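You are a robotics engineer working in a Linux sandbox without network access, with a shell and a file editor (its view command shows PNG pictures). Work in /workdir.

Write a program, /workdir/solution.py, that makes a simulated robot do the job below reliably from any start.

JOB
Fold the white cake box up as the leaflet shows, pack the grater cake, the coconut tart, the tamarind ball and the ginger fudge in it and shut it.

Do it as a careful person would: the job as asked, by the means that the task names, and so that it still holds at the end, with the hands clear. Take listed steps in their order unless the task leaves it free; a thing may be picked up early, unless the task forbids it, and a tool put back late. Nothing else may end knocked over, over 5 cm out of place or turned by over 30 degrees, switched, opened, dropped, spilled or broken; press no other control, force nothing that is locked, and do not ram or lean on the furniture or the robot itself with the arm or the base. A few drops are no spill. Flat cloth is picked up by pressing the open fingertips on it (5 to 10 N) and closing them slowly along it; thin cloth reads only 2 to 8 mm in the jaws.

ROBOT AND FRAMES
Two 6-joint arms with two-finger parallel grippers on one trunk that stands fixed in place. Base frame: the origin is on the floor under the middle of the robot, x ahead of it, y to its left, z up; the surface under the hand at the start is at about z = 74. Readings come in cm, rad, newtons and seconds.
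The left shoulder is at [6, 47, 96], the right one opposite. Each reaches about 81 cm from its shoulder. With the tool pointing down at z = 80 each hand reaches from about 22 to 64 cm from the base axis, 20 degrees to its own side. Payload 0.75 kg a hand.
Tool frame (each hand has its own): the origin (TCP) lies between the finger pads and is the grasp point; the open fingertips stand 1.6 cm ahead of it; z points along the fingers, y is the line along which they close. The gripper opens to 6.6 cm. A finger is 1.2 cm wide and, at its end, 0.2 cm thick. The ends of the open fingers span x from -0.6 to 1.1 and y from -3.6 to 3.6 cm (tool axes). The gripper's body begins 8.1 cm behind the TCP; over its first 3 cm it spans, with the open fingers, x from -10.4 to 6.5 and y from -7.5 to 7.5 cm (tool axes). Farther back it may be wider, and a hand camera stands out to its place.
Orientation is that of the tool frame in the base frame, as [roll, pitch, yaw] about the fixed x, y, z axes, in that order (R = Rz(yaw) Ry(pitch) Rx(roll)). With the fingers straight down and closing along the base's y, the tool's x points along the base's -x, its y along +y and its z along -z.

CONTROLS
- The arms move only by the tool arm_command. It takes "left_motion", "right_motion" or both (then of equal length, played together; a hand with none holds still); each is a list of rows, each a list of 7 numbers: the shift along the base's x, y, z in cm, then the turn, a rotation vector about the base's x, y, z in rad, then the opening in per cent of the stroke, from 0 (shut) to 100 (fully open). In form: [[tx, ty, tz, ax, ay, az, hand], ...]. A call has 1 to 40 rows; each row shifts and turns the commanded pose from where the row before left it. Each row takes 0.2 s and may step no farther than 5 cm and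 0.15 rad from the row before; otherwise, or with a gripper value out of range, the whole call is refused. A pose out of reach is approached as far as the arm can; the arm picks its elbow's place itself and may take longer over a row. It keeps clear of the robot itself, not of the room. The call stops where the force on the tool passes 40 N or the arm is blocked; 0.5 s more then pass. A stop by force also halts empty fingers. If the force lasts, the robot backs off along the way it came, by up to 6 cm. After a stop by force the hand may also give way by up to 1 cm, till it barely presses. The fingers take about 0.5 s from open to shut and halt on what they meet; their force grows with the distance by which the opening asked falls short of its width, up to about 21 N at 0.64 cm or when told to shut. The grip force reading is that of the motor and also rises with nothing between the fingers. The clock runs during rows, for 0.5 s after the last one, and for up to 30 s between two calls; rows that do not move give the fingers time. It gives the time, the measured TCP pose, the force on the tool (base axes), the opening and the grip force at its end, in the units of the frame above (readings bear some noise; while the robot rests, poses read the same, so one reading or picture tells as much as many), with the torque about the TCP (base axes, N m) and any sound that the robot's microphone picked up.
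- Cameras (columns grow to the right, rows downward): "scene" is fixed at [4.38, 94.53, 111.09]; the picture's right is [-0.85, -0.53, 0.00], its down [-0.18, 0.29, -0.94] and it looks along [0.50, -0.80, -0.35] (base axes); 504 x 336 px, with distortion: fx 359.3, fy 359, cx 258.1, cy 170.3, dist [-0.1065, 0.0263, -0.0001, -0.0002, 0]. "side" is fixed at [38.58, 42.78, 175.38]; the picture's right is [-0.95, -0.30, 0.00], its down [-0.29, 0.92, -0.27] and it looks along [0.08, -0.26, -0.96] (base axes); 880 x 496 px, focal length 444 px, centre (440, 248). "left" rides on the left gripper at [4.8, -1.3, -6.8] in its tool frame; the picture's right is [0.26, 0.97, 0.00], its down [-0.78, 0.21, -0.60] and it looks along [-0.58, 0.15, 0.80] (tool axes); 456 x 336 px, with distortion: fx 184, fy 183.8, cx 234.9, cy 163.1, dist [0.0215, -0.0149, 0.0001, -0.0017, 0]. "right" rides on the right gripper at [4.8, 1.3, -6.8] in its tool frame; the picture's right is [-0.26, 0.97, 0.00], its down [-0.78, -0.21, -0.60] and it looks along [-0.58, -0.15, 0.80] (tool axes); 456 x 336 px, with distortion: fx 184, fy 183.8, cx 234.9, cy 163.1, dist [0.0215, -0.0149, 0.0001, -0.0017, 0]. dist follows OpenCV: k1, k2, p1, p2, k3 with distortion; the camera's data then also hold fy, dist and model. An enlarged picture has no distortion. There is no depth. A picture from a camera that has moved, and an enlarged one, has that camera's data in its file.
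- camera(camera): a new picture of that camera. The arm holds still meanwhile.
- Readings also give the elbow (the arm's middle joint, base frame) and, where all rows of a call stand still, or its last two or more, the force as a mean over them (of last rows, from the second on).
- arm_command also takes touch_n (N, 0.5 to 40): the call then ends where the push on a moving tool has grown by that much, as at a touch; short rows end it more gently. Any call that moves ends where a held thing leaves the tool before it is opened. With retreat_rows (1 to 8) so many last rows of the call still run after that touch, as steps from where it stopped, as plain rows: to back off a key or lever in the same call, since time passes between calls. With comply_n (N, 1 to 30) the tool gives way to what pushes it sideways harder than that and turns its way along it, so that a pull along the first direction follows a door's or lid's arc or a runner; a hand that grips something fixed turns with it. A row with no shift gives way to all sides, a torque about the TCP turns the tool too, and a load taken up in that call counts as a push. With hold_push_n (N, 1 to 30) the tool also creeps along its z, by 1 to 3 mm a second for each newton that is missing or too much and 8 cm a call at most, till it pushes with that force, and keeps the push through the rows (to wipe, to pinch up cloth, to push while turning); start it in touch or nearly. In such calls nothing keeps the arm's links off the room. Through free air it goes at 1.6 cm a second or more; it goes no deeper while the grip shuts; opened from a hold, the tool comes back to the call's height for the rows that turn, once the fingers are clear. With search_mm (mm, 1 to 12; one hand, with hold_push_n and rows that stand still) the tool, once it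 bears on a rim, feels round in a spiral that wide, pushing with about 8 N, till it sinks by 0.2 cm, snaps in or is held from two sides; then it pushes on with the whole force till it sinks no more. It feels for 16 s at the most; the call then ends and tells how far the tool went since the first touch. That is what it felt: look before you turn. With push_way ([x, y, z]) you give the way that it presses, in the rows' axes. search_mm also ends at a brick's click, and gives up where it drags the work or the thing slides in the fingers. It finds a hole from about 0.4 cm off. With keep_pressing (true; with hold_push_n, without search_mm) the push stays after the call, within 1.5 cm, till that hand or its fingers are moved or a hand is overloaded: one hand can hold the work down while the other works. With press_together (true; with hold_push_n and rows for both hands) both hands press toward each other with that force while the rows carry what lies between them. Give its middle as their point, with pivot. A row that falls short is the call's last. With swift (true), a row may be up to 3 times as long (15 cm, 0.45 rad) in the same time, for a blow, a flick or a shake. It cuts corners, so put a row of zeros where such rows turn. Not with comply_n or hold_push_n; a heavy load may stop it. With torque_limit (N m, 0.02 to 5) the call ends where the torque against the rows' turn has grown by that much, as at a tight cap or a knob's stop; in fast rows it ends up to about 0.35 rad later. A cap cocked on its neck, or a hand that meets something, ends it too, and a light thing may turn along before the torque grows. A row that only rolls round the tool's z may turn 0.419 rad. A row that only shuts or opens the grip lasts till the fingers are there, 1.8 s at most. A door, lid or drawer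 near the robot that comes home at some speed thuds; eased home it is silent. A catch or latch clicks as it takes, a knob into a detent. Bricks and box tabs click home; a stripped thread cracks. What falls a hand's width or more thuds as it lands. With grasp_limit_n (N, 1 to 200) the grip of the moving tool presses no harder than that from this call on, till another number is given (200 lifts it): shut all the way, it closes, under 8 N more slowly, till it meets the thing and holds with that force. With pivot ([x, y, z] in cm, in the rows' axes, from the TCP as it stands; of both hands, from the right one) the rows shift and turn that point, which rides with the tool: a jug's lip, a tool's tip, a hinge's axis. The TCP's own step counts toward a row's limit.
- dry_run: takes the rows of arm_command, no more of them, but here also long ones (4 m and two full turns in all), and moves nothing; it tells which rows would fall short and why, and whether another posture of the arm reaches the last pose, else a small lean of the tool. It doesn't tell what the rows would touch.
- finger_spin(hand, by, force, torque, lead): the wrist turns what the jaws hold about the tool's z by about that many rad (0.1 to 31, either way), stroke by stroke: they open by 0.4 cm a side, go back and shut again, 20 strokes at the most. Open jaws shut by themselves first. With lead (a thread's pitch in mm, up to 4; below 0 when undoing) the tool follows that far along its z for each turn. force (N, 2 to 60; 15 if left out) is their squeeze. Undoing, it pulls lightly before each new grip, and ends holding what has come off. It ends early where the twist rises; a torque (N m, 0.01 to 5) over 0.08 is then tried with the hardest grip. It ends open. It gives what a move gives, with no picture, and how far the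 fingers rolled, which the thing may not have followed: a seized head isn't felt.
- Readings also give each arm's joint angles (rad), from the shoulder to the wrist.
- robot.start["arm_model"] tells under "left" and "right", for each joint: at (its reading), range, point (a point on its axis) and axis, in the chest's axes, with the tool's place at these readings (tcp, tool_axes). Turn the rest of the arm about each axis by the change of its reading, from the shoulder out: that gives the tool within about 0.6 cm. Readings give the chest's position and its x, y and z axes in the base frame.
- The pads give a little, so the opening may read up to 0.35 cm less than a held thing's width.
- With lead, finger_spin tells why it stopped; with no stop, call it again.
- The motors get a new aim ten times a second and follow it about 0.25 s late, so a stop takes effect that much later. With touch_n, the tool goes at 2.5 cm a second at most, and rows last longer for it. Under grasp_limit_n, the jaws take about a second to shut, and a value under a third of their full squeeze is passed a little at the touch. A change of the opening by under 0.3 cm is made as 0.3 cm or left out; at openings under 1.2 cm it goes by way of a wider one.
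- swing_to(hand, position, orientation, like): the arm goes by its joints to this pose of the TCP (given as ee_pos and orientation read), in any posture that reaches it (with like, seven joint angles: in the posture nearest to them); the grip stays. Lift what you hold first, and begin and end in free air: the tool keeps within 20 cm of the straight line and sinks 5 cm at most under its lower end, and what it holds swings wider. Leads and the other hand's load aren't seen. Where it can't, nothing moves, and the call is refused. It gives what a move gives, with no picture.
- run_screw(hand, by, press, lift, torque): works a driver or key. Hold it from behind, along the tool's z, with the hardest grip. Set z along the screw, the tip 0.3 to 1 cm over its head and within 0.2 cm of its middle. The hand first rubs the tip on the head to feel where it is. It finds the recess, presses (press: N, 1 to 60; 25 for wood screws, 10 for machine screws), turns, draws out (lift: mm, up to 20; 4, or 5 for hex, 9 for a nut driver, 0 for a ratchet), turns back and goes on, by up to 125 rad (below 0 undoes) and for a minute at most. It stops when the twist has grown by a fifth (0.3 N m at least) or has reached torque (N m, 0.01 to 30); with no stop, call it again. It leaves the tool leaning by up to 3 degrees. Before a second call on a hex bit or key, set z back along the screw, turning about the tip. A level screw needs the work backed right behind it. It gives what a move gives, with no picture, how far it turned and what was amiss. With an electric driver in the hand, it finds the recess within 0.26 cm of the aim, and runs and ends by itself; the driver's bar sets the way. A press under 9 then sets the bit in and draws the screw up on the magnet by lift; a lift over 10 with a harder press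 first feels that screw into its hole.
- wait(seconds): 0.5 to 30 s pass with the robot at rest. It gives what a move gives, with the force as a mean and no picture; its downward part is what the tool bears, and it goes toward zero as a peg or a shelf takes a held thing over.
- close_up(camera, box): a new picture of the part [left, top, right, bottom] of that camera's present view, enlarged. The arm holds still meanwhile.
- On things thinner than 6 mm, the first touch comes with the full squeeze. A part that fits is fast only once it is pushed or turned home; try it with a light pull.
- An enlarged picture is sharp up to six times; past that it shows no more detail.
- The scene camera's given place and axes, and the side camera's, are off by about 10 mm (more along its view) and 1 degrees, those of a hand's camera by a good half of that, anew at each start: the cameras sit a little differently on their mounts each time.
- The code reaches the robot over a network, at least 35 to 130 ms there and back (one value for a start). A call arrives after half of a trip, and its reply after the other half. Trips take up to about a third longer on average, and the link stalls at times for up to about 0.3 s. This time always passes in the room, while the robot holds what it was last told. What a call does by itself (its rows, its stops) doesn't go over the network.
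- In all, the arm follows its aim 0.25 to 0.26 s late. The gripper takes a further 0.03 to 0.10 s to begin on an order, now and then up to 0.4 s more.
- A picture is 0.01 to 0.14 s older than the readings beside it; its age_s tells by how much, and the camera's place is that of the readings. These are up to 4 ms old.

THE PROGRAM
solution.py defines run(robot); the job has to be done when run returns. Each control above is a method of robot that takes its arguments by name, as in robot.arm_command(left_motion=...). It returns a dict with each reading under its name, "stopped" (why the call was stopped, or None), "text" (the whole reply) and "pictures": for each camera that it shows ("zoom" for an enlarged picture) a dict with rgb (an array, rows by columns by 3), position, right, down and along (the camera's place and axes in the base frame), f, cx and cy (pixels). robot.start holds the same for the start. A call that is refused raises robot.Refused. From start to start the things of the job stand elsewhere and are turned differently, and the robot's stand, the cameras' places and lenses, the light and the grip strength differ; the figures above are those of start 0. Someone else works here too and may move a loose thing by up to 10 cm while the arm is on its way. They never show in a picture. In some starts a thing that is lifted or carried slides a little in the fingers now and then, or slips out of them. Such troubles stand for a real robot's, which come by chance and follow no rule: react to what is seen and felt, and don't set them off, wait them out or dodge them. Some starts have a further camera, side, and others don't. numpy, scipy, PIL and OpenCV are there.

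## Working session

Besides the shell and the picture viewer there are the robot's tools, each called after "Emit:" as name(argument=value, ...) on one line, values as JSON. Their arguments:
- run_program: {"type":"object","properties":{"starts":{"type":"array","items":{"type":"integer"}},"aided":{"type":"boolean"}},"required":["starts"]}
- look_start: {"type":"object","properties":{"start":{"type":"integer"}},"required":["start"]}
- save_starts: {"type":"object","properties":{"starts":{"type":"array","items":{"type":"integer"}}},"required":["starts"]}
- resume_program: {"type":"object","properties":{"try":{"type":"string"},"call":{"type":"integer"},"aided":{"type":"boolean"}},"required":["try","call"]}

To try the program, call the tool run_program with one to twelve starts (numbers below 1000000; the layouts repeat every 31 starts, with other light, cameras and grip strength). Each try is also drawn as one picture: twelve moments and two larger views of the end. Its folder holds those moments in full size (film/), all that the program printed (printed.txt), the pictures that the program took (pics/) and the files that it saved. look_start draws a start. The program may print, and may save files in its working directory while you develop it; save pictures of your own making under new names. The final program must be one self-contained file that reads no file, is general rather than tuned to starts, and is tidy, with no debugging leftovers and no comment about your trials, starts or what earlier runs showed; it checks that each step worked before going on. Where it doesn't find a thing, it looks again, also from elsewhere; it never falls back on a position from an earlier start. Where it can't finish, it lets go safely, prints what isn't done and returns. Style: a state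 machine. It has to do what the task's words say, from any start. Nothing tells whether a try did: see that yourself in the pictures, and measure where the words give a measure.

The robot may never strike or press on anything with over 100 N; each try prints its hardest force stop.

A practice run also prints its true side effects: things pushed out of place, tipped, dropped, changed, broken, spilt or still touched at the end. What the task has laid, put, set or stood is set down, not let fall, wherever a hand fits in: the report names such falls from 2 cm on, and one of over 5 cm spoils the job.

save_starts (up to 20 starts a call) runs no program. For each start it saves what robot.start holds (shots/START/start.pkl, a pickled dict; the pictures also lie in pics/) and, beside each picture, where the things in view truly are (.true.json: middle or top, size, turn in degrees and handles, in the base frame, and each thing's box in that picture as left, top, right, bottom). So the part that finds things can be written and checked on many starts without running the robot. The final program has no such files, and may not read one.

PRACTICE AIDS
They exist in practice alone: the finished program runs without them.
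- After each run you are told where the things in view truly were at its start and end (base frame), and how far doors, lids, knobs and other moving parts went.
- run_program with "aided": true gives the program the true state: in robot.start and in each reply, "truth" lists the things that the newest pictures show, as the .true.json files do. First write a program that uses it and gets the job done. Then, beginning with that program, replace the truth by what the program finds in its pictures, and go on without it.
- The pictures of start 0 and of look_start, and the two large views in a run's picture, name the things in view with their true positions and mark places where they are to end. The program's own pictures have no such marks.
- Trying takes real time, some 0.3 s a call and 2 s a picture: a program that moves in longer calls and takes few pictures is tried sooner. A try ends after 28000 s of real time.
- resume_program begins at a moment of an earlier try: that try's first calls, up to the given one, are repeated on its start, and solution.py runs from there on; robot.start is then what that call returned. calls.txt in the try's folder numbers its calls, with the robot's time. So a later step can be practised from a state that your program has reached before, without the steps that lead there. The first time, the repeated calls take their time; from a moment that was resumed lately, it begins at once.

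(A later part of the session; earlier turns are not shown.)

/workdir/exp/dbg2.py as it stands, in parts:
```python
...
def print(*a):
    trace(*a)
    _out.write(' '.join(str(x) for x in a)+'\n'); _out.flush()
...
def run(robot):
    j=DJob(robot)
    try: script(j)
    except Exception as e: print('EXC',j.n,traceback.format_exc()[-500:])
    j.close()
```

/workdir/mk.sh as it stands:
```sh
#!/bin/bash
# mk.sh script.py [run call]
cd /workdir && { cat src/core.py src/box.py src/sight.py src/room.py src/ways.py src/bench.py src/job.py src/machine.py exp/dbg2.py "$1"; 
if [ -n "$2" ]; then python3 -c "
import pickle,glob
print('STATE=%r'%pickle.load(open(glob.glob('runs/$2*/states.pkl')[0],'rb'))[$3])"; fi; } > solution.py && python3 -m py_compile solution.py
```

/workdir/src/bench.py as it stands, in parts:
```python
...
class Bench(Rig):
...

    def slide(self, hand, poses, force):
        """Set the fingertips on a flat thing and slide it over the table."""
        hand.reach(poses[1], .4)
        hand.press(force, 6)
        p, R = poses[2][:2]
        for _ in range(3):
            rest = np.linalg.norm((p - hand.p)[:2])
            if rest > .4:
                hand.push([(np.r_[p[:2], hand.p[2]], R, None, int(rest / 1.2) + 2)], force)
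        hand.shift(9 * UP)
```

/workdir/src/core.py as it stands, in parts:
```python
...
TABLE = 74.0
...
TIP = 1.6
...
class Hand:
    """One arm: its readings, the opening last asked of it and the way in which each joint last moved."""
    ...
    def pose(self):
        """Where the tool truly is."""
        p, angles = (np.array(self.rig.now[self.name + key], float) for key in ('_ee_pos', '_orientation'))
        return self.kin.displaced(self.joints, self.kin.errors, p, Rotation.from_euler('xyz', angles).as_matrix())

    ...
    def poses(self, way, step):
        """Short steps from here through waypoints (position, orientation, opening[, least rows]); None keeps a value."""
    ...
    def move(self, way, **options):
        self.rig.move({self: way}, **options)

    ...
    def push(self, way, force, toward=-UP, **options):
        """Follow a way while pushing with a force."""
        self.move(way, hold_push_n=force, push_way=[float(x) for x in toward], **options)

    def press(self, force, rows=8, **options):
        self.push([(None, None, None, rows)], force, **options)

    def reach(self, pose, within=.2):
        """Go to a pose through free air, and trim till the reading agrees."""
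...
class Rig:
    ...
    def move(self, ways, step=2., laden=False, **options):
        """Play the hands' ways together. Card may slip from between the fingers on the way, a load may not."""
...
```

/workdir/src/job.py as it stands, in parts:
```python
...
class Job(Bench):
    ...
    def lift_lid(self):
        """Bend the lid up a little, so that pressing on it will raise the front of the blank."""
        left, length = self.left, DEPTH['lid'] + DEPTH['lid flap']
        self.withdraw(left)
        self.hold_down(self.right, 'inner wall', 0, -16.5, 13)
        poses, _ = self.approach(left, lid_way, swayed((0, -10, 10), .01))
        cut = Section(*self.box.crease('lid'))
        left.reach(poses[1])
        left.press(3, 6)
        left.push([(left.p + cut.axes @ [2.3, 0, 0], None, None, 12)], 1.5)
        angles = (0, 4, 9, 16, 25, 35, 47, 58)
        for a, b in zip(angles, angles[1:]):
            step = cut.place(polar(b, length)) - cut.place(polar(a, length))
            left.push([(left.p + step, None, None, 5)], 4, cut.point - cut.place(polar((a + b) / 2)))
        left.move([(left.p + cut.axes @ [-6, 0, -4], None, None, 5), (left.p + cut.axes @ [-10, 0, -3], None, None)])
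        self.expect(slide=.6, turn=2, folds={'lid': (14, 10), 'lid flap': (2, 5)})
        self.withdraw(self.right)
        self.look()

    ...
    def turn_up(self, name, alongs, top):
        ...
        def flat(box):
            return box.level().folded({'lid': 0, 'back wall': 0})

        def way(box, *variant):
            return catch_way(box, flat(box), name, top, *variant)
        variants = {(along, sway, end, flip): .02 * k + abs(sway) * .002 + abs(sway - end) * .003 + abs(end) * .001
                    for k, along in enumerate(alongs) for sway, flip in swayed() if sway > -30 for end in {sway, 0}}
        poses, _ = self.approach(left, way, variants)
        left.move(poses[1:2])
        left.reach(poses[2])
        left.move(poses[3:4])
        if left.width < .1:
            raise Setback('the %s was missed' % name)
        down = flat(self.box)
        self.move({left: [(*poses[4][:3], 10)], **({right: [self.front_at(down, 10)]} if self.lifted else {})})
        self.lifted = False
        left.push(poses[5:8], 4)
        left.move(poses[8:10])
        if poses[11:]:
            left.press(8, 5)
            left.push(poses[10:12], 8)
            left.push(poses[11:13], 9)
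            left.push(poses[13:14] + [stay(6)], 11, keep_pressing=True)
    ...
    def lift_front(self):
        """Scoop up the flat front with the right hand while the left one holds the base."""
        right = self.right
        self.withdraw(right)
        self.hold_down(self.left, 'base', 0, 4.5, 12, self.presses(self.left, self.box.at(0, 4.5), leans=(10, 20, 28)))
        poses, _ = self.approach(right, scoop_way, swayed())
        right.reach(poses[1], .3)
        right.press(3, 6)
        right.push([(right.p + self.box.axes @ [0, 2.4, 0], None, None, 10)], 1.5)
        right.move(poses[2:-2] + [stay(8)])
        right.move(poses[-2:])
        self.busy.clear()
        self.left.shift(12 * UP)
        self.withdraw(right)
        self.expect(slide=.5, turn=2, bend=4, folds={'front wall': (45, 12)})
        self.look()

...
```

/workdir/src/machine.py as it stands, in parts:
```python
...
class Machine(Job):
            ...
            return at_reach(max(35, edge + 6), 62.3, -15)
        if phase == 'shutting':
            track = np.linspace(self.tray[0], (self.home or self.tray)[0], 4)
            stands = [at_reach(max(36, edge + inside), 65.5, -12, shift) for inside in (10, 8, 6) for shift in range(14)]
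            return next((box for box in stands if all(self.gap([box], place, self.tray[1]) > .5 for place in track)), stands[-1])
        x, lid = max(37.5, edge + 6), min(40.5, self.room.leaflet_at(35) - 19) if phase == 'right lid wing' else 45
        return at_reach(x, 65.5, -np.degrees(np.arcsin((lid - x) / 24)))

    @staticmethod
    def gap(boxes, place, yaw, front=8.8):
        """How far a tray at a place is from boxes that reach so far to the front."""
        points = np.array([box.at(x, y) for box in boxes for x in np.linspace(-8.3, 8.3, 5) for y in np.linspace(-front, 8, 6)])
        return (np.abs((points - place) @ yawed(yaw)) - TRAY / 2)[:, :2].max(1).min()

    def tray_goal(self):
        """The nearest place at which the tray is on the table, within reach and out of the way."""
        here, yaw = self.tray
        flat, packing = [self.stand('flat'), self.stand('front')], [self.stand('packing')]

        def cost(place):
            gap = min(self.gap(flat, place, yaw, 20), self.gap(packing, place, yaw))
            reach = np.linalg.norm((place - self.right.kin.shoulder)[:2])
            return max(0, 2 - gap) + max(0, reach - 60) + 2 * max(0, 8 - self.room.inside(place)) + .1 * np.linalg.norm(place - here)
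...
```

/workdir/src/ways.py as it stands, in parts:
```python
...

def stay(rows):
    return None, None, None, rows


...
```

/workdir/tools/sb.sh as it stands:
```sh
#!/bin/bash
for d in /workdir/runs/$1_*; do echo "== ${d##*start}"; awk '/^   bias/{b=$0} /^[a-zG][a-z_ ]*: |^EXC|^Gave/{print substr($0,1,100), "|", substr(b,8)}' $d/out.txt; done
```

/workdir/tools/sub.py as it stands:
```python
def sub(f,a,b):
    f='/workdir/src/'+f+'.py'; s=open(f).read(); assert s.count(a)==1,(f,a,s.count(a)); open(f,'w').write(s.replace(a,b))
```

```bash
cd /workdir && cp -r src /tmp/src_e && python3 - <<'EOF'
exec(open('tools/sub.py').read())
sub('bench','''    def slide(self, hand, poses, force):''','''    @staticmethod
    def skim(hand, shift, rows):
        """Feel for the table with the lower fingertip, and run it lightly along it under an edge."""
        hand.press(3, 6)
        hand.push([(hand.p + shift, None, None, rows)], 1.5)

    def slide(self, hand, poses, force):''')
sub('job','''        left.press(3, 6)
        left.push([(left.p + cut.axes @ [2.3, 0, 0], None, None, 12)], 1.5)
''','''        self.skim(left, cut.axes @ [2.3, 0, 0], 12)
''')
sub('job','''        right.press(3, 6)
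        right.push([(right.p + self.box.axes @ [0, 2.4, 0], None, None, 10)], 1.5)
''','''        self.skim(right, self.box.axes @ [0, 2.4, 0], 10)
''')
sub('job','''        left.move(poses[1:2])
        left.reach(poses[2])
        left.move(poses[3:4])
''','''        left.move(poses[1:2])
        if lowest_tip(*poses[2][:3]) < TABLE + .6:
            self.skim(left, (poses[2][0] - left.p) * [1, 1, 0], 6)
        else:
            left.reach(poses[2])
        left.move(poses[3:4])
''')
sub('ways','''def stay(rows):''','''def lowest_tip(p, R, opening):
    return p[2] + TIP * R[2, 2] - abs(R[2, 1]) * opening / 2


def stay(rows):''')
EOF
cat > exp/stress2.py <<'EOF'
_pose=Hand.pose.fget
Hand.bias=np.zeros(3)
Hand.pose=property(lambda s:(lambda p,R:(p+s.bias,R))(*_pose(s)))
def script(j):
    rng=np.random.default_rng(int(abs(j.now['left_ee_pos'][0])*1000)+1)
    for h in j.hands: h.bias=np.clip(rng.normal(0,.27,3),-.45,.45)
    j.left.bias[2]=rng.choice([-.4,.4])
    print('   bias',j.left.bias.round(1),j.right.bias.round(1))
    j.run()
EOF
./mk.sh exp/stress2.py
```

```text
(no output)
```

Emit:
run_program(starts=[2032,2018,2041,3009,3012,2027,2043,2045], aided=true)

```text
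start 2032: the program ran to its end; ended at 1038 s after 693 calls; force stops 0; side effects: none; picture: runs/230_start2032/film.png
truly, at the start (base frame, cm): white cake box middle [39.9, 36.6, 74.1], turned -8.0 degrees; grater cake middle [58.3, 1.3, 75.5], turned 156.0 degrees; white cake box inside top [39.9, 36.8, 74.3], turned -8.0 degrees; coconut tart middle [51.2, 5.1, 75.4], turned 152.0 degrees; tamarind ball middle [54.3, -6.1, 75.7], turned 152.0 degrees; ginger fudge middle [47.3, -2.3, 75.4], turned -128.0 degrees; new valve middle [35.0, -72.0, 75.0], turned -90.0 degrees; cracked valve middle [27.0, -63.0, 75.0], turned -90.0 degrees; pump piston middle [50.0, -80.0, 81.9], turned -90.0 degrees; white cake box left side middle [29.4, 38.1, 74.1], turned to 0.0 degrees (shut 90.0, open 0.0); white cake box front wall middle [38.4, 25.6, 74.1], turned to -0.0 degrees (shut 90.0, open 0.0); white cake box left front ear middle [27.9, 26.9, 74.1], turned to -0.0 degrees (shut 90.0, open 0.0); white cake box wall top middle [38.0, 22.9, 74.1], turned to -0.0 degrees (shut 90.0, open 0.0); white cake box inner wall middle [37.6, 20.1, 74.1], turned to 0.0 degrees (shut 90.0, open 0.0); white cake box back wall middle [41.4, 47.7, 74.1], turned to -0.0 degrees (shut 90.0, open 0.0); white cake box right side middle [50.4, 35.2, 74.1], turned to 0.0 degrees (shut 90.0, open 0.0)
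truly, at the end (base frame, cm): white cake box middle [35.3, 13.3, 74.1], turned -10.0 degrees; white cake box inside top [35.4, 13.5, 74.3], turned -10.0 degrees; white cake box back wall middle [36.9, 21.9, 76.6], turned to 87.6 degrees (shut 90.0, open 0.0); white cake box wall top middle [33.8, 5.1, 79.1], turned to 87.6 degrees (shut 90.0, open 0.0); white cake box front wall middle [33.8, 4.8, 76.6], turned to 89.4 degrees (shut 90.0, open 0.0); white cake box lid middle [35.5, 14.0, 78.7], turned to 94.7 degrees (shut 90.0, open 0.0); white cake box inner wall middle [33.9, 5.5, 76.7], turned to 91.6 degrees (shut 90.0, open 0.0); white cake box left lid wing middle [28.2, 15.1, 76.8], turned to 99.8 degrees (shut 90.0, open 0.0); white cake box lid flap middle [34.0, 5.9, 76.4], turned to 85.0 degrees (shut 90.0, open 0.0); white cake box left side middle [27.3, 14.8, 76.6], turned to 89.6 degrees (shut 90.0, open 0.0); cooling tray middle [52.6, 1.0, 74.6], turned 152.0 degrees; white cake box right lid wing middle [42.6, 12.4, 76.8], turned to 102.0 degrees (shut 90.0, open 0.0); white cake box right side middle [43.4, 11.8, 76.6], turned to 89.6 degrees (shut 90.0, open 0.0); leaflet middle [69.5, 40.8, 87.3], turned -98.0 degrees
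truly, parts that move: white cake box left side turns from 90 (shut) to 0 (open) degrees: 0 at the start, 0 to 149.7 on the way, 89.6 at the end; white cake box front wall turns from 90 (shut) to 0 (open) degrees: -0 at the start, -7.5 to 90.6 on the way, 89.4 at the end; white cake box left front ear turns from 90 (shut) to 0 (open) degrees: -0 at the start, -33.3 to 156.5 on the way, 89.6 at the end; white cake box wall top turns from 90 (shut) to 0 (open) degrees: -0 at the start, -6.7 to 97.4 on the way, 87.6 at the end; white cake box inner wall turns from 90 (shut) to 0 (open) degrees: 0 at the start, -12.5 to 101.1 on the way, 91.6 at the end; white cake box back wall turns from 90 (shut) to 0 (open) degrees: -0 at the start, -2.7 to 90.5 on the way, 87.6 at the end; white cake box right side turns from 90 (shut) to 0 (open) degrees: 0 at the start, 0 to 148.8 on the way, 89.6 at the end; white cake box left back ear turns from 90 (shut) to 0 (open) degrees: 0 at the start, -33.9 to 159.2 on the way, 89.4 at the end

start 2018: the program ran to its end; ended at 1041 s after 679 calls; force stops 0; side effects: none; picture: runs/230_start2018/film.png
truly, at the start (base frame, cm): white cake box middle [51.9, 30.7, 74.1], turned -27.0 degrees; grater cake middle [50.8, 1.3, 75.5], turned -138.0 degrees; white cake box inside top [52.0, 30.8, 74.3], turned -27.0 degrees; coconut tart middle [44.5, -3.6, 75.4], turned -142.0 degrees; tamarind ball middle [56.0, -5.3, 75.7], turned -142.0 degrees; ginger fudge middle [49.7, -10.2, 75.4], turned -62.0 degrees; cooling tray middle [50.2, -4.5, 74.6], turned -142.0 degrees; white cake box left front ear middle [37.4, 25.5, 74.1], turned to -0.0 degrees (shut 90.0, open 0.0); white cake box wall top middle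 [45.6, 18.3, 74.1], turned to -0.0 degrees (shut 90.0, open 0.0); white cake box front wall middle [46.8, 20.8, 74.1], turned to -0.0 degrees (shut 90.0, open 0.0); white cake box inner wall middle [44.3, 15.8, 74.1], turned to 0.0 degrees (shut 90.0, open 0.0); white cake box left side middle [42.5, 35.5, 74.1], turned to 0.0 degrees (shut 90.0, open 0.0); white cake box right front ear middle [56.2, 15.8, 74.1], turned to -0.0 degrees (shut 90.0, open 0.0); white cake box left back ear middle [47.6, 45.3, 74.1], turned to 0.0 degrees (shut 90.0, open 0.0); white cake box right side middle [61.4, 25.8, 74.1], turned to 0.0 degrees (shut 90.0, open 0.0); white cake box back wall middle [57.0, 40.5, 74.1], turned to -0.0 degrees (shut 90.0, open 0.0)
truly, at the end (base frame, cm): white cake box middle [39.8, 17.4, 74.1], turned -12.0 degrees; white cake box inside top [39.8, 17.5, 74.3], turned -12.0 degrees; white cake box left back ear middle [36.3, 26.7, 76.6], turned to 89.4 degrees (shut 90.0, open 0.0); white cake box back wall middle [41.7, 25.9, 76.6], turned to 87.6 degrees (shut 90.0, open 0.0); white cake box left lid wing middle [32.8, 19.4, 76.8], turned to 102.1 degrees (shut 90.0, open 0.0); white cake box lid middle [40.0, 18.1, 78.7], turned to 94.7 degrees (shut 90.0, open 0.0); white cake box left side middle [31.8, 19.1, 76.6], turned to 89.6 degrees (shut 90.0, open 0.0); cooling tray middle [49.9, -4.3, 74.6], turned -141.0 degrees; white cake box right lid wing middle [47.0, 16.2, 76.8], turned to 101.6 degrees (shut 90.0, open 0.0); white cake box right side middle [47.8, 15.6, 76.6], turned to 89.6 degrees (shut 90.0, open 0.0); white cake box wall top middle [38.0, 9.2, 79.1], turned to 82.3 degrees (shut 90.0, open 0.0); white cake box left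 front ear middle [32.9, 10.4, 76.6], turned to 89.6 degrees (shut 90.0, open 0.0); white cake box front wall middle [37.9, 8.9, 76.6], turned to 89.5 degrees (shut 90.0, open 0.0); white cake box lid flap middle [38.2, 10.0, 76.4], turned to 85.0 degrees (shut 90.0, open 0.0); white cake box inner wall middle [38.1, 9.6, 76.7], turned to 96.8 degrees (shut 90.0, open 0.0); cracked valve middle [37.0, -53.0, 75.0], turned -90.0 degrees
truly, parts that move: white cake box left front ear turns from 90 (shut) to 0 (open) degrees: -0 at the start, -40.5 to 154.9 on the way, 89.6 at the end; white cake box wall top turns from 90 (shut) to 0 (open) degrees: -0 at the start, -3.8 to 97.7 on the way, 82.3 at the end; white cake box front wall turns from 90 (shut) to 0 (open) degrees: -0 at the start, -2.7 to 91.2 on the way, 89.5 at the end; white cake box inner wall turns from 90 (shut) to 0 (open) degrees: 0 at the start, -12.4 to 104 on the way, 96.8 at the end; white cake box left side turns from 90 (shut) to 0 (open) degrees: 0 at the start, 0 to 151.5 on the way, 89.6 at the end; white cake box right front ear turns from 90 (shut) to 0 (open) degrees: -0 at the start, -25.6 to 152 on the way, 89.6 at the end; white cake box left back ear turns from 90 (shut) to 0 (open) degrees: 0 at the start, -41 to 154.9 on the way, 89.4 at the end; white cake box right side turns from 90 (shut) to 0 (open) degrees: 0 at the start, 0 to 147.1 on the way, 89.6 at the end

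start 2041: the program ran to its end; ended at 958 s after 659 calls; force stops 0; side effects: none; picture: runs/230_start2041/film.png
truly, at the start (base frame, cm): white cake box middle [37.9, 23.9, 74.1], turned -13.0 degrees; grater cake middle [54.6, -6.3, 75.5], turned -166.0 degrees; white cake box inside top [38.0, 24.0, 74.3], turned -13.0 degrees; coconut tart middle [46.8, -7.8, 75.4], turned -170.0 degrees; tamarind ball middle [56.2, -14.6, 75.7], turned -170.0 degrees; ginger fudge middle [48.3, -16.0, 75.4], turned -90.0 degrees; white cake box front wall middle [35.4, 13.0, 74.1], turned to -0.0 degrees (shut 90.0, open 0.0); white cake box wall top middle [34.7, 10.3, 74.1], turned to -0.0 degrees (shut 90.0, open 0.0); white cake box left front ear middle [25.0, 15.4, 74.1], turned to -0.0 degrees (shut 90.0, open 0.0); white cake box inner wall middle [34.1, 7.6, 74.1], turned to 0.0 degrees (shut 90.0, open 0.0); white cake box left side middle [27.6, 26.3, 74.1], turned to 0.0 degrees (shut 90.0, open 0.0); cooling tray middle [51.5, -11.2, 74.6], turned -170.0 degrees; white cake box right front ear middle [45.7, 10.5, 74.1], turned to -0.0 degrees (shut 90.0, open 0.0); white cake box right side middle [48.3, 21.4, 74.1], turned to 0.0 degrees (shut 90.0, open 0.0); white cake box back wall middle [40.5, 34.7, 74.1], turned to -0.0 degrees (shut 90.0, open 0.0); white cake box left back ear middle [30.2, 37.1, 74.1], turned to 0.0 degrees (shut 90.0, open 0.0)
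truly, at the end (base frame, cm): white cake box middle [35.5, 12.5, 74.1], turned -11.0 degrees; grater cake middle [38.8, 13.7, 75.4], turned -101.0 degrees; white cake box inside top [35.5, 12.7, 74.3], turned -11.0 degrees; coconut tart middle [31.6, 9.9, 75.3], turned -141.0 degrees; tamarind ball middle [38.1, 8.8, 75.6], turned -139.0 degrees; ginger fudge middle [32.9, 15.3, 75.3], turned -99.0 degrees; white cake box left back ear middle [31.8, 21.8, 76.6], turned to 89.4 degrees (shut 90.0, open 0.0); white cake box back wall middle [37.2, 21.1, 76.6], turned to 87.6 degrees (shut 90.0, open 0.0); white cake box wall top middle [33.9, 4.3, 79.1], turned to 82.5 degrees (shut 90.0, open 0.0); cooling tray middle [51.5, -11.2, 74.6], turned -170.0 degrees; white cake box right back ear middle [42.4, 19.7, 76.6], turned to 89.7 degrees (shut 90.0, open 0.0); white cake box right front ear middle [39.0, 3.3, 76.6], turned to 89.6 degrees (shut 90.0, open 0.0); white cake box front wall middle [33.8, 4.0, 76.6], turned to 89.5 degrees (shut 90.0, open 0.0); white cake box inner wall middle [34.0, 4.7, 76.7], turned to 96.6 degrees (shut 90.0, open 0.0); white cake box lid flap middle [34.1, 5.1, 76.4], turned to 85.1 degrees (shut 90.0, open 0.0); white cake box lid middle [35.6, 13.2, 78.7], turned to 94.7 degrees (shut 90.0, open 0.0)
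truly, parts that move: white cake box front wall turns from 90 (shut) to 0 (open) degrees: -0 at the start, -2.8 to 91.1 on the way, 89.5 at the end; white cake box wall top turns from 90 (shut) to 0 (open) degrees: -0 at the start, -5.2 to 97.3 on the way, 82.5 at the end; white cake box left front ear turns from 90 (shut) to 0 (open) degrees: -0 at the start, -44.2 to 158.8 on the way, 89.6 at the end; white cake box inner wall turns from 90 (shut) to 0 (open) degrees: 0 at the start, -12.8 to 110.2 on the way, 96.6 at the end; white cake box left side turns from 90 (shut) to 0 (open) degrees: 0 at the start, 0 to 152.4 on the way, 89.8 at the end; white cake box right front ear turns from 90 (shut) to 0 (open) degrees: -0 at the start, -19.2 to 161.9 on the way, 89.6 at the end; white cake box right side turns from 90 (shut) to 0 (open) degrees: 0 at the start, 0 to 144.8 on the way, 89.6 at the end; white cake box back wall turns from 90 (shut) to 0 (open) degrees: -0 at the start, -2.9 to 90.5 on the way, 87.6 at the end

start 3009: the program ran to its end; ended at 1250 s after 894 calls; force stops 0; side effects: none; picture: runs/230_start3009/film.png
truly, at the start (base frame, cm): white cake box middle [37.5, 20.8, 74.1], turned -33.0 degrees; grater cake middle [46.3, -12.5, 75.5], turned 18.0 degrees; white cake box inside top [37.6, 21.0, 74.3], turned -33.0 degrees; coconut tart middle [54.0, -10.5, 75.4], turned 14.0 degrees; tamarind ball middle [44.2, -4.4, 75.7], turned 14.0 degrees; ginger fudge middle [51.9, -2.4, 75.4], turned 94.0 degrees; white cake box front wall middle [31.5, 11.5, 74.1], turned to -0.0 degrees (shut 90.0, open 0.0); white cake box left side middle [28.6, 26.6, 74.1], turned to 0.0 degrees (shut 90.0, open 0.0);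 white cake box right side middle [46.5, 15.1, 74.1], turned to 0.0 degrees (shut 90.0, open 0.0); white cake box back wall middle [43.5, 30.2, 74.1], turned to -0.0 degrees (shut 90.0, open 0.0); cooling tray middle [49.1, -7.5, 74.6], turned 14.0 degrees; white cake box wall top middle [30.0, 9.1, 74.1], turned to -0.0 degrees (shut 90.0, open 0.0); white cake box right front ear middle [40.4, 5.6, 74.1], turned to -0.0 degrees (shut 90.0, open 0.0); white cake box inner wall middle [28.5, 6.8, 74.1], turned to 0.0 degrees (shut 90.0, open 0.0); white cake box left front ear middle [22.5, 17.1, 74.1], turned to -0.0 degrees (shut 90.0, open 0.0); white cake box left back ear middle [34.6, 35.9, 74.1], turned to 0.0 degrees (shut 90.0, open 0.0)
truly, at the end (base frame, cm): white cake box middle [36.0, 13.1, 74.1], turned -12.0 degrees; white cake box inside top [36.1, 13.2, 74.3], turned -12.0 degrees; white cake box back wall middle [37.9, 21.6, 76.6], turned to 87.6 degrees (shut 90.0, open 0.0); cooling tray middle [48.5, -7.9, 74.6], turned 14.0 degrees; white cake box wall top middle [34.2, 4.9, 79.1], turned to 85.9 degrees (shut 90.0, open 0.0); white cake box lid middle [36.2, 13.7, 78.7], turned to 94.7 degrees (shut 90.0, open 0.0); white cake box left lid wing middle [29.0, 15.1, 76.8], turned to 101.9 degrees (shut 90.0, open 0.0); white cake box front wall middle [34.2, 4.6, 76.6], turned to 89.4 degrees (shut 90.0, open 0.0); white cake box left side middle [28.1, 14.8, 76.6], turned to 89.6 degrees (shut 90.0, open 0.0); white cake box inner wall middle [34.3, 5.3, 76.7], turned to 93.2 degrees (shut 90.0, open 0.0); white cake box lid flap middle [34.4, 5.7, 76.4], turned to 85.0 degrees (shut 90.0, open 0.0); white cake box right lid wing middle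 [43.3, 11.9, 76.8], turned to 102.0 degrees (shut 90.0, open 0.0); white cake box right side middle [44.0, 11.3, 76.6], turned to 89.6 degrees (shut 90.0, open 0.0); leaflet middle [73.5, 33.6, 87.3], turned -101.0 degrees
truly, parts that move: white cake box front wall turns from 90 (shut) to 0 (open) degrees: -0 at the start, -5.6 to 90.6 on the way, 89.4 at the end; white cake box left side turns from 90 (shut) to 0 (open) degrees: 0 at the start, 0 to 148.5 on the way, 89.6 at the end; white cake box right side turns from 90 (shut) to 0 (open) degrees: 0 at the start, 0 to 147.7 on the way, 89.6 at the end; white cake box back wall turns from 90 (shut) to 0 (open) degrees: -0 at the start, -2.8 to 90.5 on the way, 87.6 at the end; white cake box wall top turns from 90 (shut) to 0 (open) degrees: -0 at the start, -5.6 to 97.4 on the way, 85.9 at the end; white cake box right front ear turns from 90 (shut) to 0 (open) degrees: -0 at the start, -27.3 to 159.2 on the way, 89.6 at the end; white cake box inner wall turns from 90 (shut) to 0 (open) degrees: 0 at the start, -13.2 to 109.2 on the way, 93.2 at the end; white cake box left front ear turns from 90 (shut) to 0 (open) degrees: -0 at the start, -28.8 to 161.7 on the way, 89.6 at the end

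start 3012: the program ran to its end; ended at 1170 s after 784 calls; force stops 0; side effects: none; picture: runs/230_start3012/film.png
truly, at the start (base frame, cm): white cake box middle [53.5, 33.5, 74.1], turned 160.0 degrees; grater cake middle [57.3, -8.4, 75.5], turned -126.0 degrees; white cake box inside top [53.5, 33.3, 74.3], turned 160.0 degrees; coconut tart middle [52.2, -14.6, 75.4], turned -130.0 degrees; tamarind ball middle [63.7, -13.8, 75.7], turned -130.0 degrees; ginger fudge middle [58.6, -20.0, 75.4], turned -50.0 degrees; white cake box right back ear middle [39.8, 26.7, 74.1], turned to 0.0 degrees (shut 90.0, open 0.0); white cake box right lid wing middle [37.0, 16.0, 74.1], turned to 0.0 degrees (shut 90.0, open 0.0); white cake box back wall middle [49.7, 23.0, 74.1], turned to -0.0 degrees (shut 90.0, open 0.0); white cake box lid middle [46.1, 13.1, 74.1], turned to 0.0 degrees (shut 90.0, open 0.0); white cake box right side middle [43.5, 37.1, 74.1], turned to 0.0 degrees (shut 90.0, open 0.0); white cake box lid flap middle [42.7, 3.5, 74.1], turned to 0.0 degrees (shut 90.0, open 0.0); cooling tray middle [57.9, -14.2, 74.6], turned -130.0 degrees; white cake box left back ear middle [59.7, 19.5, 74.1], turned to 0.0 degrees (shut 90.0, open 0.0); white cake box left lid wing middle [55.0, 9.5, 74.1], turned to 0.0 degrees (shut 90.0, open 0.0); white cake box left side middle [63.5, 29.9, 74.1], turned to 0.0 degrees (shut 90.0, open 0.0)
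truly, at the end (base frame, cm): white cake box middle [41.1, 9.0, 74.1], turned -12.0 degrees; white cake box inside top [41.1, 9.2, 74.3], turned -12.0 degrees; white cake box wall top middle [39.4, 0.9, 79.1], turned to 87.0 degrees (shut 90.0, open 0.0); white cake box front wall middle [39.3, 0.5, 76.6], turned to 89.4 degrees (shut 90.0, open 0.0); white cake box left back ear middle [37.6, 18.3, 76.6], turned to 89.4 degrees (shut 90.0, open 0.0); white cake box inner wall middle [39.4, 1.2, 76.7], turned to 92.2 degrees (shut 90.0, open 0.0); white cake box lid flap middle [39.5, 1.7, 76.4], turned to 85.0 degrees (shut 90.0, open 0.0); white cake box back wall middle [42.9, 17.6, 76.6], turned to 87.6 degrees (shut 90.0, open 0.0); cooling tray middle [57.7, -14.4, 74.6], turned -129.0 degrees; white cake box left lid wing middle [34.0, 11.0, 76.8], turned to 101.8 degrees (shut 90.0, open 0.0); white cake box left side middle [33.1, 10.7, 76.6], turned to 89.6 degrees (shut 90.0, open 0.0); white cake box lid middle [41.2, 9.7, 78.7], turned to 94.7 degrees (shut 90.0, open 0.0); white cake box right side middle [49.1, 7.3, 76.6], turned to 89.8 degrees (shut 90.0, open 0.0); white cake box right lid wing middle [48.4, 7.9, 76.8], turned to 101.6 degrees (shut 90.0, open 0.0)
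truly, parts that move: white cake box right back ear turns from 90 (shut) to 0 (open) degrees: 0 at the start, -38.7 to 156.4 on the way, 89.4 at the end; white cake box right lid wing turns from 90 (shut) to 0 (open) degrees: 0 at the start, 0 to 171.8 on the way, 101.6 at the end; white cake box back wall turns from 90 (shut) to 0 (open) degrees: -0 at the start, -3.3 to 90.6 on the way, 87.6 at the end; white cake box lid turns from 90 (shut) to 0 (open) degrees: 0 at the start, -1 to 94.7 on the way, 94.7 at the end; white cake box right side turns from 90 (shut) to 0 (open) degrees: 0 at the start, -0.3 to 150.9 on the way, 89.8 at the end; white cake box lid flap turns from 90 (shut) to 0 (open) degrees: 0 at the start, -0.1 to 123.3 on the way, 85 at the end; white cake box left back ear turns from 90 (shut) to 0 (open) degrees: 0 at the start, -33.2 to 155.8 on the way, 89.4 at the end; white cake box left lid wing turns from 90 (shut) to 0 (open) degrees: 0 at the start, 0 to 172 on the way, 101.8 at the end

start 2027: the program ran to its end; ended at 1421 s after 945 calls; force stops 0; side effects: none; picture: runs/230_start2027/film.png
truly, at the start (base frame, cm): white cake box middle [50.4, 23.8, 74.1], turned -4.0 degrees; grater cake middle [51.1, -2.7, 75.5], turned -165.0 degrees; white cake box inside top [50.4, 24.0, 74.3], turned -4.0 degrees; coconut tart middle [43.3, -4.3, 75.4], turned -169.0 degrees; tamarind ball middle [52.8, -10.9, 75.7], turned -169.0 degrees; ginger fudge middle [45.0, -12.5, 75.4], turned -89.0 degrees; cooling tray middle [48.1, -7.6, 74.6], turned -169.0 degrees; white cake box left front ear middle [39.1, 13.2, 74.1], turned to -0.0 degrees (shut 90.0, open 0.0); white cake box left side middle [39.8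, 24.5, 74.1], turned to 0.0 degrees (shut 90.0, open 0.0); white cake box front wall middle [49.7, 12.7, 74.1], turned to -0.0 degrees (shut 90.0, open 0.0); white cake box wall top middle [49.5, 9.9, 74.1], turned to -0.0 degrees (shut 90.0, open 0.0); white cake box inner wall middle [49.3, 7.2, 74.1], turned to 0.0 degrees (shut 90.0, open 0.0); white cake box left back ear middle [40.5, 35.5, 74.1], turned to 0.0 degrees (shut 90.0, open 0.0); white cake box back wall middle [51.1, 34.9, 74.1], turned to -0.0 degrees (shut 90.0, open 0.0); white cake box right front ear middle [60.2, 11.9, 74.1], turned to -0.0 degrees (shut 90.0, open 0.0); white cake box right side middle [61.0, 23.1, 74.1], turned to 0.0 degrees (shut 90.0, open 0.0)
truly, at the end (base frame, cm): white cake box middle [40.7, 15.1, 74.1], turned -12.0 degrees; grater cake middle [44.4, 14.8, 75.4], turned -102.0 degrees; white cake box inside top [40.7, 15.2, 74.3], turned -12.0 degrees; coconut tart middle [37.4, 11.8, 75.3], turned -141.0 degrees; tamarind ball middle [43.6, 10.1, 75.6], turned -140.0 degrees; ginger fudge middle [38.3, 18.7, 75.3], turned -101.0 degrees; white cake box left lid wing middle [34.8, 23.6, 85.5], turned to 95.6 degrees (shut 90.0, open 0.0); white cake box lid flap middle [41.7, 19.7, 94.4], turned to 47.0 degrees (shut 90.0, open 0.0); white cake box lid middle [42.6, 23.9, 85.8], turned to 55.5 degrees (shut 90.0, open 0.0); white cake box left back ear middle [37.1, 24.5, 76.6], turned to 86.7 degrees (shut 90.0, open 0.0); white cake box back wall middle [42.8, 25.0, 76.1], turned to 52.7 degrees (shut 90.0, open 0.0); white cake box left side middle [32.7, 16.8, 76.6], turned to 89.3 degrees (shut 90.0, open 0.0); cooling tray middle [48.3, -6.9, 74.6],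 turned -169.0 degrees; white cake box wall top middle [38.9, 6.9, 79.1], turned to 85.9 degrees (shut 90.0, open 0.0); white cake box front wall middle [38.9, 6.6, 76.6], turned to 89.4 degrees (shut 90.0, open 0.0); white cake box inner wall middle [39.0, 7.3, 76.7], turned to 93.3 degrees (shut 90.0, open 0.0)
truly, parts that move: white cake box left front ear turns from 90 (shut) to 0 (open) degrees: -0 at the start, -32.7 to 157.3 on the way, 89.6 at the end; white cake box left side turns from 90 (shut) to 0 (open) degrees: 0 at the start, 0 to 149.5 on the way, 89.3 at the end; white cake box front wall turns from 90 (shut) to 0 (open) degrees: -0 at the start, -2.6 to 90.9 on the way, 89.4 at the end; white cake box wall top turns from 90 (shut) to 0 (open) degrees: -0 at the start, -5.3 to 97.1 on the way, 85.9 at the end; white cake box inner wall turns from 90 (shut) to 0 (open) degrees: 0 at the start, -12.3 to 109.8 on the way, 93.3 at the end; white cake box left back ear turns from 90 (shut) to 0 (open) degrees: 0 at the start, -33.2 to 157.1 on the way, 86.7 at the end; white cake box back wall turns from 90 (shut) to 0 (open) degrees: -0 at the start, -2.7 to 90.5 on the way, 52.7 at the end; white cake box right front ear turns from 90 (shut) to 0 (open) degrees: -0 at the start, -27.8 to 155 on the way, 89.6 at the end

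start 2043: the program ran to its end; ended at 1169 s after 829 calls; force stops 5, the hardest at 40 N; side effects: none; picture: runs/230_start2043/film.png
truly, at the start (base frame, cm): white cake box middle [45.6, 29.1, 74.1], turned -19.0 degrees; grater cake middle [45.0, -1.0, 75.5], turned -108.0 degrees; white cake box inside top [45.7, 29.2, 74.3], turned -19.0 degrees; coconut tart middle [42.0, -8.5, 75.4], turned -112.0 degrees; tamarind ball middle [52.8, -4.2, 75.7], turned -112.0 degrees; ginger fudge middle [49.8, -11.6, 75.4], turned -32.0 degrees; cooling tray middle [47.4, -6.3, 74.6], turned -112.0 degrees; white cake box inner wall middle [40.2, 13.3, 74.1], turned to 0.0 degrees (shut 90.0, open 0.0); white cake box left front ear middle [31.9, 21.9, 74.1], turned to -0.0 degrees (shut 90.0, open 0.0); white cake box wall top middle [41.1, 15.9, 74.1], turned to -0.0 degrees (shut 90.0, open 0.0); white cake box front wall middle [42.0, 18.5, 74.1], turned to -0.0 degrees (shut 90.0, open 0.0); white cake box left side middle [35.6, 32.5, 74.1], turned to 0.0 degrees (shut 90.0, open 0.0); white cake box right front ear middle [52.0, 15.0, 74.1], turned to -0.0 degrees (shut 90.0, open 0.0); white cake box left back ear middle [39.2, 43.0, 74.1], turned to 0.0 degrees (shut 90.0, open 0.0); white cake box right side middle [55.7, 25.6, 74.1], turned to 0.0 degrees (shut 90.0, open 0.0); white cake box back wall middle [49.2, 39.6, 74.1], turned to -0.0 degrees (shut 90.0, open 0.0)
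truly, at the end (base frame, cm): white cake box middle [39.2, 17.5, 74.1], turned -11.0 degrees; white cake box inside top [39.2, 17.7, 74.3], turned -11.0 degrees; white cake box left back ear middle [35.4, 26.7, 76.6], turned to 89.4 degrees (shut 90.0, open 0.0); white cake box back wall middle [40.8, 26.1, 76.6], turned to 87.6 degrees (shut 90.0, open 0.0); white cake box lid middle [39.3, 18.2, 78.7], turned to 94.7 degrees (shut 90.0, open 0.0); white cake box left lid wing middle [32.1, 19.4, 76.8], turned to 101.7 degrees (shut 90.0, open 0.0); white cake box left side middle [31.1, 19.1, 76.6], turned to 89.6 degrees (shut 90.0, open 0.0); cooling tray middle [47.6, -6.1, 74.6], turned -113.0 degrees; white cake box right lid wing middle [46.5, 16.5, 76.8], turned to 98.4 degrees (shut 90.0, open 0.0); white cake box right side middle [47.2, 15.9, 76.6], turned to 89.6 degrees (shut 90.0, open 0.0); white cake box wall top middle [37.5, 9.3, 79.1], turned to 82.5 degrees (shut 90.0, open 0.0); white cake box left front ear middle [32.4, 10.3, 76.6], turned to 89.6 degrees (shut 90.0, open 0.0); white cake box lid flap middle [37.7, 10.1, 76.4], turned to 85.0 degrees (shut 90.0, open 0.0); white cake box front wall middle [37.5, 9.0, 76.6], turned to 89.5 degrees (shut 90.0, open 0.0); white cake box inner wall middle [37.6, 9.7, 76.7], turned to 96.6 degrees (shut 90.0, open 0.0)
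truly, parts that move: white cake box inner wall turns from 90 (shut) to 0 (open) degrees: 0 at the start, -11.1 to 108.8 on the way, 96.6 at the end; white cake box left front ear turns from 90 (shut) to 0 (open) degrees: -0 at the start, -28.5 to 154.3 on the way, 89.6 at the end; white cake box wall top turns from 90 (shut) to 0 (open) degrees: -0 at the start, -6.6 to 97.5 on the way, 82.5 at the end; white cake box front wall turns from 90 (shut) to 0 (open) degrees: -0 at the start, -1.9 to 90.6 on the way, 89.5 at the end; white cake box left side turns from 90 (shut) to 0 (open) degrees: 0 at the start, 0 to 148.5 on the way, 89.6 at the end; white cake box right front ear turns from 90 (shut) to 0 (open) degrees: -0 at the start, -27.8 to 155.7 on the way, 89.6 at the end; white cake box left back ear turns from 90 (shut) to 0 (open) degrees: 0 at the start, -29.1 to 156.9 on the way, 89.4 at the end; white cake box right side turns from 90 (shut) to 0 (open) degrees: 0 at the start, 0 to 148 on the way, 89.6 at the end

start 2045: the program ran to its end; ended at 1127 s after 766 calls; force stops 0; side effects: none; picture: runs/230_start2045/film.png
truly, at the start (base frame, cm): white cake box middle [40.9, 25.5, 74.1], turned -13.0 degrees; grater cake middle [49.4, -16.1, 75.5], turned 69.0 degrees; white cake box inside top [40.9, 25.7, 74.3], turned -13.0 degrees; coconut tart middle [52.8, -8.9, 75.4], turned 65.0 degrees; tamarind ball middle [41.8, -12.5, 75.7], turned 65.0 degrees; ginger fudge middle [45.2, -5.3, 75.4], turned 145.0 degrees; white cake box back wall middle [43.3, 36.4, 74.1], turned to -0.0 degrees (shut 90.0, open 0.0); white cake box right side middle [51.2, 23.2, 74.1], turned to 0.0 degrees (shut 90.0, open 0.0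); white cake box right back ear middle [53.6, 34.0, 74.1], turned to 0.0 degrees (shut 90.0, open 0.0); white cake box left side middle [30.5, 27.8, 74.1], turned to 0.0 degrees (shut 90.0, open 0.0); white cake box front wall middle [38.5, 14.7, 74.1], turned to -0.0 degrees (shut 90.0, open 0.0); white cake box left back ear middle [32.9, 38.6, 74.1], turned to 0.0 degrees (shut 90.0, open 0.0); white cake box right front ear middle [48.8, 12.3, 74.1], turned to -0.0 degrees (shut 90.0, open 0.0); white cake box wall top middle [37.8, 12.0, 74.1], turned to -0.0 degrees (shut 90.0, open 0.0); white cake box lid middle [45.6, 46.7, 74.1], turned to 0.0 degrees (shut 90.0, open 0.0); white cake box right lid wing middle [55.0, 45.0, 74.1], turned to 0.0 degrees (shut 90.0, open 0.0)
truly, at the end (base frame, cm): white cake box middle [36.8, 14.4, 74.1], turned -13.0 degrees; white cake box inside top [36.8, 14.6, 74.3], turned -13.0 degrees; white cake box left back ear middle [33.3, 23.8, 76.6], turned to 89.4 degrees (shut 90.0, open 0.0); cooling tray middle [46.6, -10.1, 74.6], turned 64.0 degrees; white cake box back wall middle [38.7, 23.0, 76.6], turned to 87.6 degrees (shut 90.0, open 0.0); white cake box lid middle [36.9, 15.1, 78.7], turned to 94.7 degrees (shut 90.0, open 0.0); white cake box left lid wing middle [29.8, 16.5, 76.8], turned to 102.2 degrees (shut 90.0, open 0.0); white cake box wall top middle [34.9, 6.3, 79.1], turned to 84.9 degrees (shut 90.0, open 0.0); white cake box left side middle [28.8, 16.2, 76.6], turned to 89.6 degrees (shut 90.0, open 0.0); white cake box front wall middle [34.9, 6.0, 76.6], turned to 89.4 degrees (shut 90.0, open 0.0); white cake box inner wall middle [35.0, 6.7, 76.7], turned to 94.3 degrees (shut 90.0, open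 0.0); white cake box lid flap middle [35.1, 7.1, 76.4], turned to 85.0 degrees (shut 90.0, open 0.0); white cake box right lid wing middle [44.0, 13.3, 76.8], turned to 102.2 degrees (shut 90.0, open 0.0); white cake box right side middle [44.7, 12.6, 76.6], turned to 89.7 degrees (shut 90.0, open 0.0); leaflet middle [74.6, 34.9, 87.3], turned -95.0 degrees
truly, parts that move: white cake box back wall turns from 90 (shut) to 0 (open) degrees: -0 at the start, -2.7 to 90.5 on the way, 87.6 at the end; white cake box right side turns from 90 (shut) to 0 (open) degrees: 0 at the start, 0 to 147.9 on the way, 89.7 at the end; white cake box right back ear turns from 90 (shut) to 0 (open) degrees: 0 at the start, -27.8 to 162.3 on the way, 89.4 at the end; white cake box left side turns from 90 (shut) to 0 (open) degrees: 0 at the start, 0 to 160.3 on the way, 89.6 at the end; white cake box front wall turns from 90 (shut) to 0 (open) degrees: -0 at the start, -2.8 to 91 on the way, 89.4 at the end; white cake box left back ear turns from 90 (shut) to 0 (open) degrees: 0 at the start, -71.1 to 155.7 on the way, 89.4 at the end; white cake box right front ear turns from 90 (shut) to 0 (open) degrees: -0 at the start, -27.8 to 162.8 on the way, 89.6 at the end; white cake box wall top turns from 90 (shut) to 0 (open) degrees: -0 at the start, -6.8 to 97.3 on the way, 84.9 at the end
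```

```bash
cd /workdir; tools/sb.sh 230; grep -h -m1 bias runs/230_*/out.txt
```

```text
== 2018
== 2027
pack ginger fudge: the ginger fudge has been moved |  [ 0.2 -0.2  0.4] [-0.2  0.3  0. ]
pack ginger fudge: the ginger fudge has been moved |  [ 0.2 -0.2  0.4] [-0.2  0.3  0. ]
Gave up: the lid is not shut. |  [ 0.2 -0.2  0.4] [-0.2  0.3  0. ]
== 2032
== 2041
pack ginger fudge: the ginger fudge has been moved |  [-0.   0.1 -0.4] [ 0.1 -0.2 -0.3]
== 2043
lift_lid: stopped in row 1 (left hand): the force on the tool passed its limit at 40 N (the readings |  [ 0.2 -0.1  0.4] [-0.3 -0.3 -0.3]
lift_lid: stopped in row 2 (left hand): the force on the tool passed its limit at 40 N (the readings |  [ 0.2 -0.1  0.4] [-0.3 -0.3 -0.3]
lift_lid: stopped in row 2 (left hand): the force on the tool passed its limit at 40 N (the readings |  [ 0.2 -0.1  0.4] [-0.3 -0.3 -0.3]
lift_lid: stopped in row 2 (left hand): the force on the tool passed its limit at 40 N (the readings |  [ 0.2 -0.1  0.4] [-0.3 -0.3 -0.3]
lift_lid: stopped in row 2 (left hand): the force on the tool passed its limit at 40 N (the readings |  [ 0.2 -0.1  0.4] [-0.3 -0.3 -0.3]
== 2045
== 3009
== 3012
   bias [0.2 0.1 0.4] [ 0.2 -0.4 -0. ]
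   bias [ 0.2 -0.2  0.4] [-0.2  0.3  0. ]
   bias [ 0.2 -0.  -0.4] [ 0.4  0.1 -0.4]
   bias [-0.   0.1 -0.4] [ 0.1 -0.2 -0.3]
   bias [ 0.2 -0.1  0.4] [-0.3 -0.3 -0.3]
   bias [-0.4  0.2 -0.4] [ 0.1 -0.2 -0.1]
   bias [ 0.2  0.1 -0.4] [-0.4  0.1 -0.1]
   bias [0.2 0.2 0.4] [ 0.4  0.1 -0.3]
```

```bash
cd /workdir && awk '/ shut t/{p=1} p' runs/230_start2027/trace.txt | head -44 | cut -c1-125; echo; awk '/ lift_lid t/{p=1} p' runs/230_start2043/trace.txt | grep -m1 -B6 '^lift_lid: ' | cut -c1-110
```

```text
646 shut t970
647 20r l w6.55 (-10.7 17.2 22.6) (-12.1 23.6 22.8) F 10 -3 1
648 22r r w2.99 (-1.8 -13.2 8.5) (1.2 -13.2 8.5) F 1 2 3
652 0.88 0.3s (40.6 13.3 -13) d[ 0.2 -0.1  0.1] -1
653 2r r w2.99 (-1.2 -13.1 8.8) (1.8 -13.1 8.8) F 1 5 0
r [0, 48, 0] m0.21
654 4r r w2.99 (-1.5 -11.0 4.1) (1.4 -11.0 4.1) F -5 -9 6
655 2r r w2.99 (-1.5 -9.3 3.8) (1.5 -9.3 3.8) F -5 -12 5
656 14r l w0.00 (0.1 34.5 8.8) F 3 2 3
660 0.90 0.3s (40.7 13.4 -13) d[ 0.3 -0.1  0. ] -1
661 2r l w0.00 (-0.0 34.6 8.9) F 7 4 -5
l [0, 1] m0.45
662 3r l w0.00 (-0.1 34.0 5.1) F 2 3 4
663 2r l w0.00 (-0.1 32.0 3.5) F 4 3 4
664 22r l w0.00 (0.2 7.5 7.3) F -2 4 -5
668 0.87 1.1s (40.8 13.5 -13) d[ 0.2 -0.   0. ] 0 bwall=91/90 lid=29/29 flap=61/?
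669 32r l w6.55 (0.1 3.8 7.7) (0.2 9.1 3.9) F -10 4 5
673 0.74 2.1s (40.9 13.0 -13) d[ 0.3 -0.5  0. ] -1 lid=72/64
674 8r r w2.99 (-1.4 -14.1 11.5) (1.6 -14.1 11.4) F -2 -1 -5 | l (0.1 6.8 5.8) -8 2 4
675 16r r w2.99 (-1.5 -6.6 9.5) (1.5 -6.6 9.5) F -5 -13 5 | l (0.1 6.7 5.8) -5 2 3
676 14r l w6.60 (-0.0 4.0 6.8) (0.1 9.4 3.0) F -5 9 23
676 14r r w2.99 (-1.3 -7.3 6.8) (1.7 -7.3 6.8) F 1 -1 10 | l (0.0 6.7 4.9) -5 9 23
677 4r r w2.99 (-1.9 -12.3 7.8) (1.1 -12.3 7.8) F 6 12 -6 | l (-0.1 6.6 4.0) -2 3 10
678 12rP l w6.60 (-0.1 3.8 5.8) (-0.1 9.2 2.0) F -3 3 16
682 0.65 2.1s (41.0 12.9 -12) d[ 0.2 -0.9  0. ] -0 lid=89/87 flap=94/33
683 7r l w6.55 (-0.3 11.9 14.9) (-0.3 17.3 11.1) F -2 -1 -6
684 19r r w6.55 (2.7 -34.0 21.0) (1.3 -27.6 20.9) F 0 -1 -8
687 0.92 4.1s (40.9 13.9 -12) d[ 0.2 -0.2  0. ] -0 bwall=51/52 lid=54/53 flap=47/47
687 shut t1031
688 11r l w6.55 (-10.6 16.7 24.0) (-12.0 23.1 24.1) F 10 1 3
689 23r r w2.94 (-1.6 -13.5 8.3) (1.3 -13.5 8.4) F 1 2 3
693 0.93 0.3s (40.9 14.0 -12) d[ 0.2 -0.1  0.1] -0
694 2r r w2.94 (-1.3 -12.9 9.1) (1.7 -12.9 9.1) F -5 -8 4
r [0, 48, 0] m0.22
695 4r r w2.94 (-1.7 -11.1 3.9) (1.3 -11.1 3.9) F -3 -9 6
696 2r r w2.94 (-1.5 -9.3 3.9) (1.5 -9.2 3.9) F -4 -11 5
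697 15r l w0.00 (-0.3 34.5 8.6) F 4 2 2
700 0.90 0.3s (41.0 14.1 -12) d[ 0.3 -0.1  0.1] -0
701 2r l w0.00 (0.2 34.7 9.0) F 0 0 -5
l [0, 1] m0.44
702 3r l w0.00 (-0.2 34.0 5.1) F 2 3 2
703 2r l w0.00 (-0.0 32.1 3.7) F 2 2 4
704 22r l w0.00 (-0.0 7.2 7.2) F -2 2 -6
708 0.88 1.2s (41.0 14.1 -13) d[ 0.3 -0.2  0. ] -1 bwall=80/81 lid=61/60 Rwing=108/?

90 2r l w6.58 (-0.1 29.0 8.7) (-0.1 35.2 6.4) F -9 -4 1 | r (-0.2 -16.7 0.6) -8 -11 15
l [0, 1] m0.64
91 4r l w6.47 (0.1 28.6 2.6) (0.0 34.6 0.2) F -2 5 24 | r (-0.1 -16.7 0.6) -6 -8 14
92 2r l w6.47 (0.1 28.6 2.5) (0.1 34.6 0.2) F -3 6 31 | r (-0.1 -16.7 0.6) -8 -8 17
93 2r l w6.41 (0.1 28.6 2.5) (0.1 34.6 0.2) F -23 -3 32 | r (-0.1 -16.7 0.6) -8 -9 16
94 6rP STOP l w6.50 (0.1 28.5 2.6) (0.0 34.6 0.2) F -2 0 8 | r (-0.1 -16.6 0.6) -2 -4 4
lift_lid: stopped in row 1 (left hand): the force on the tool passed its limit at 40 N (the readings are from 
```

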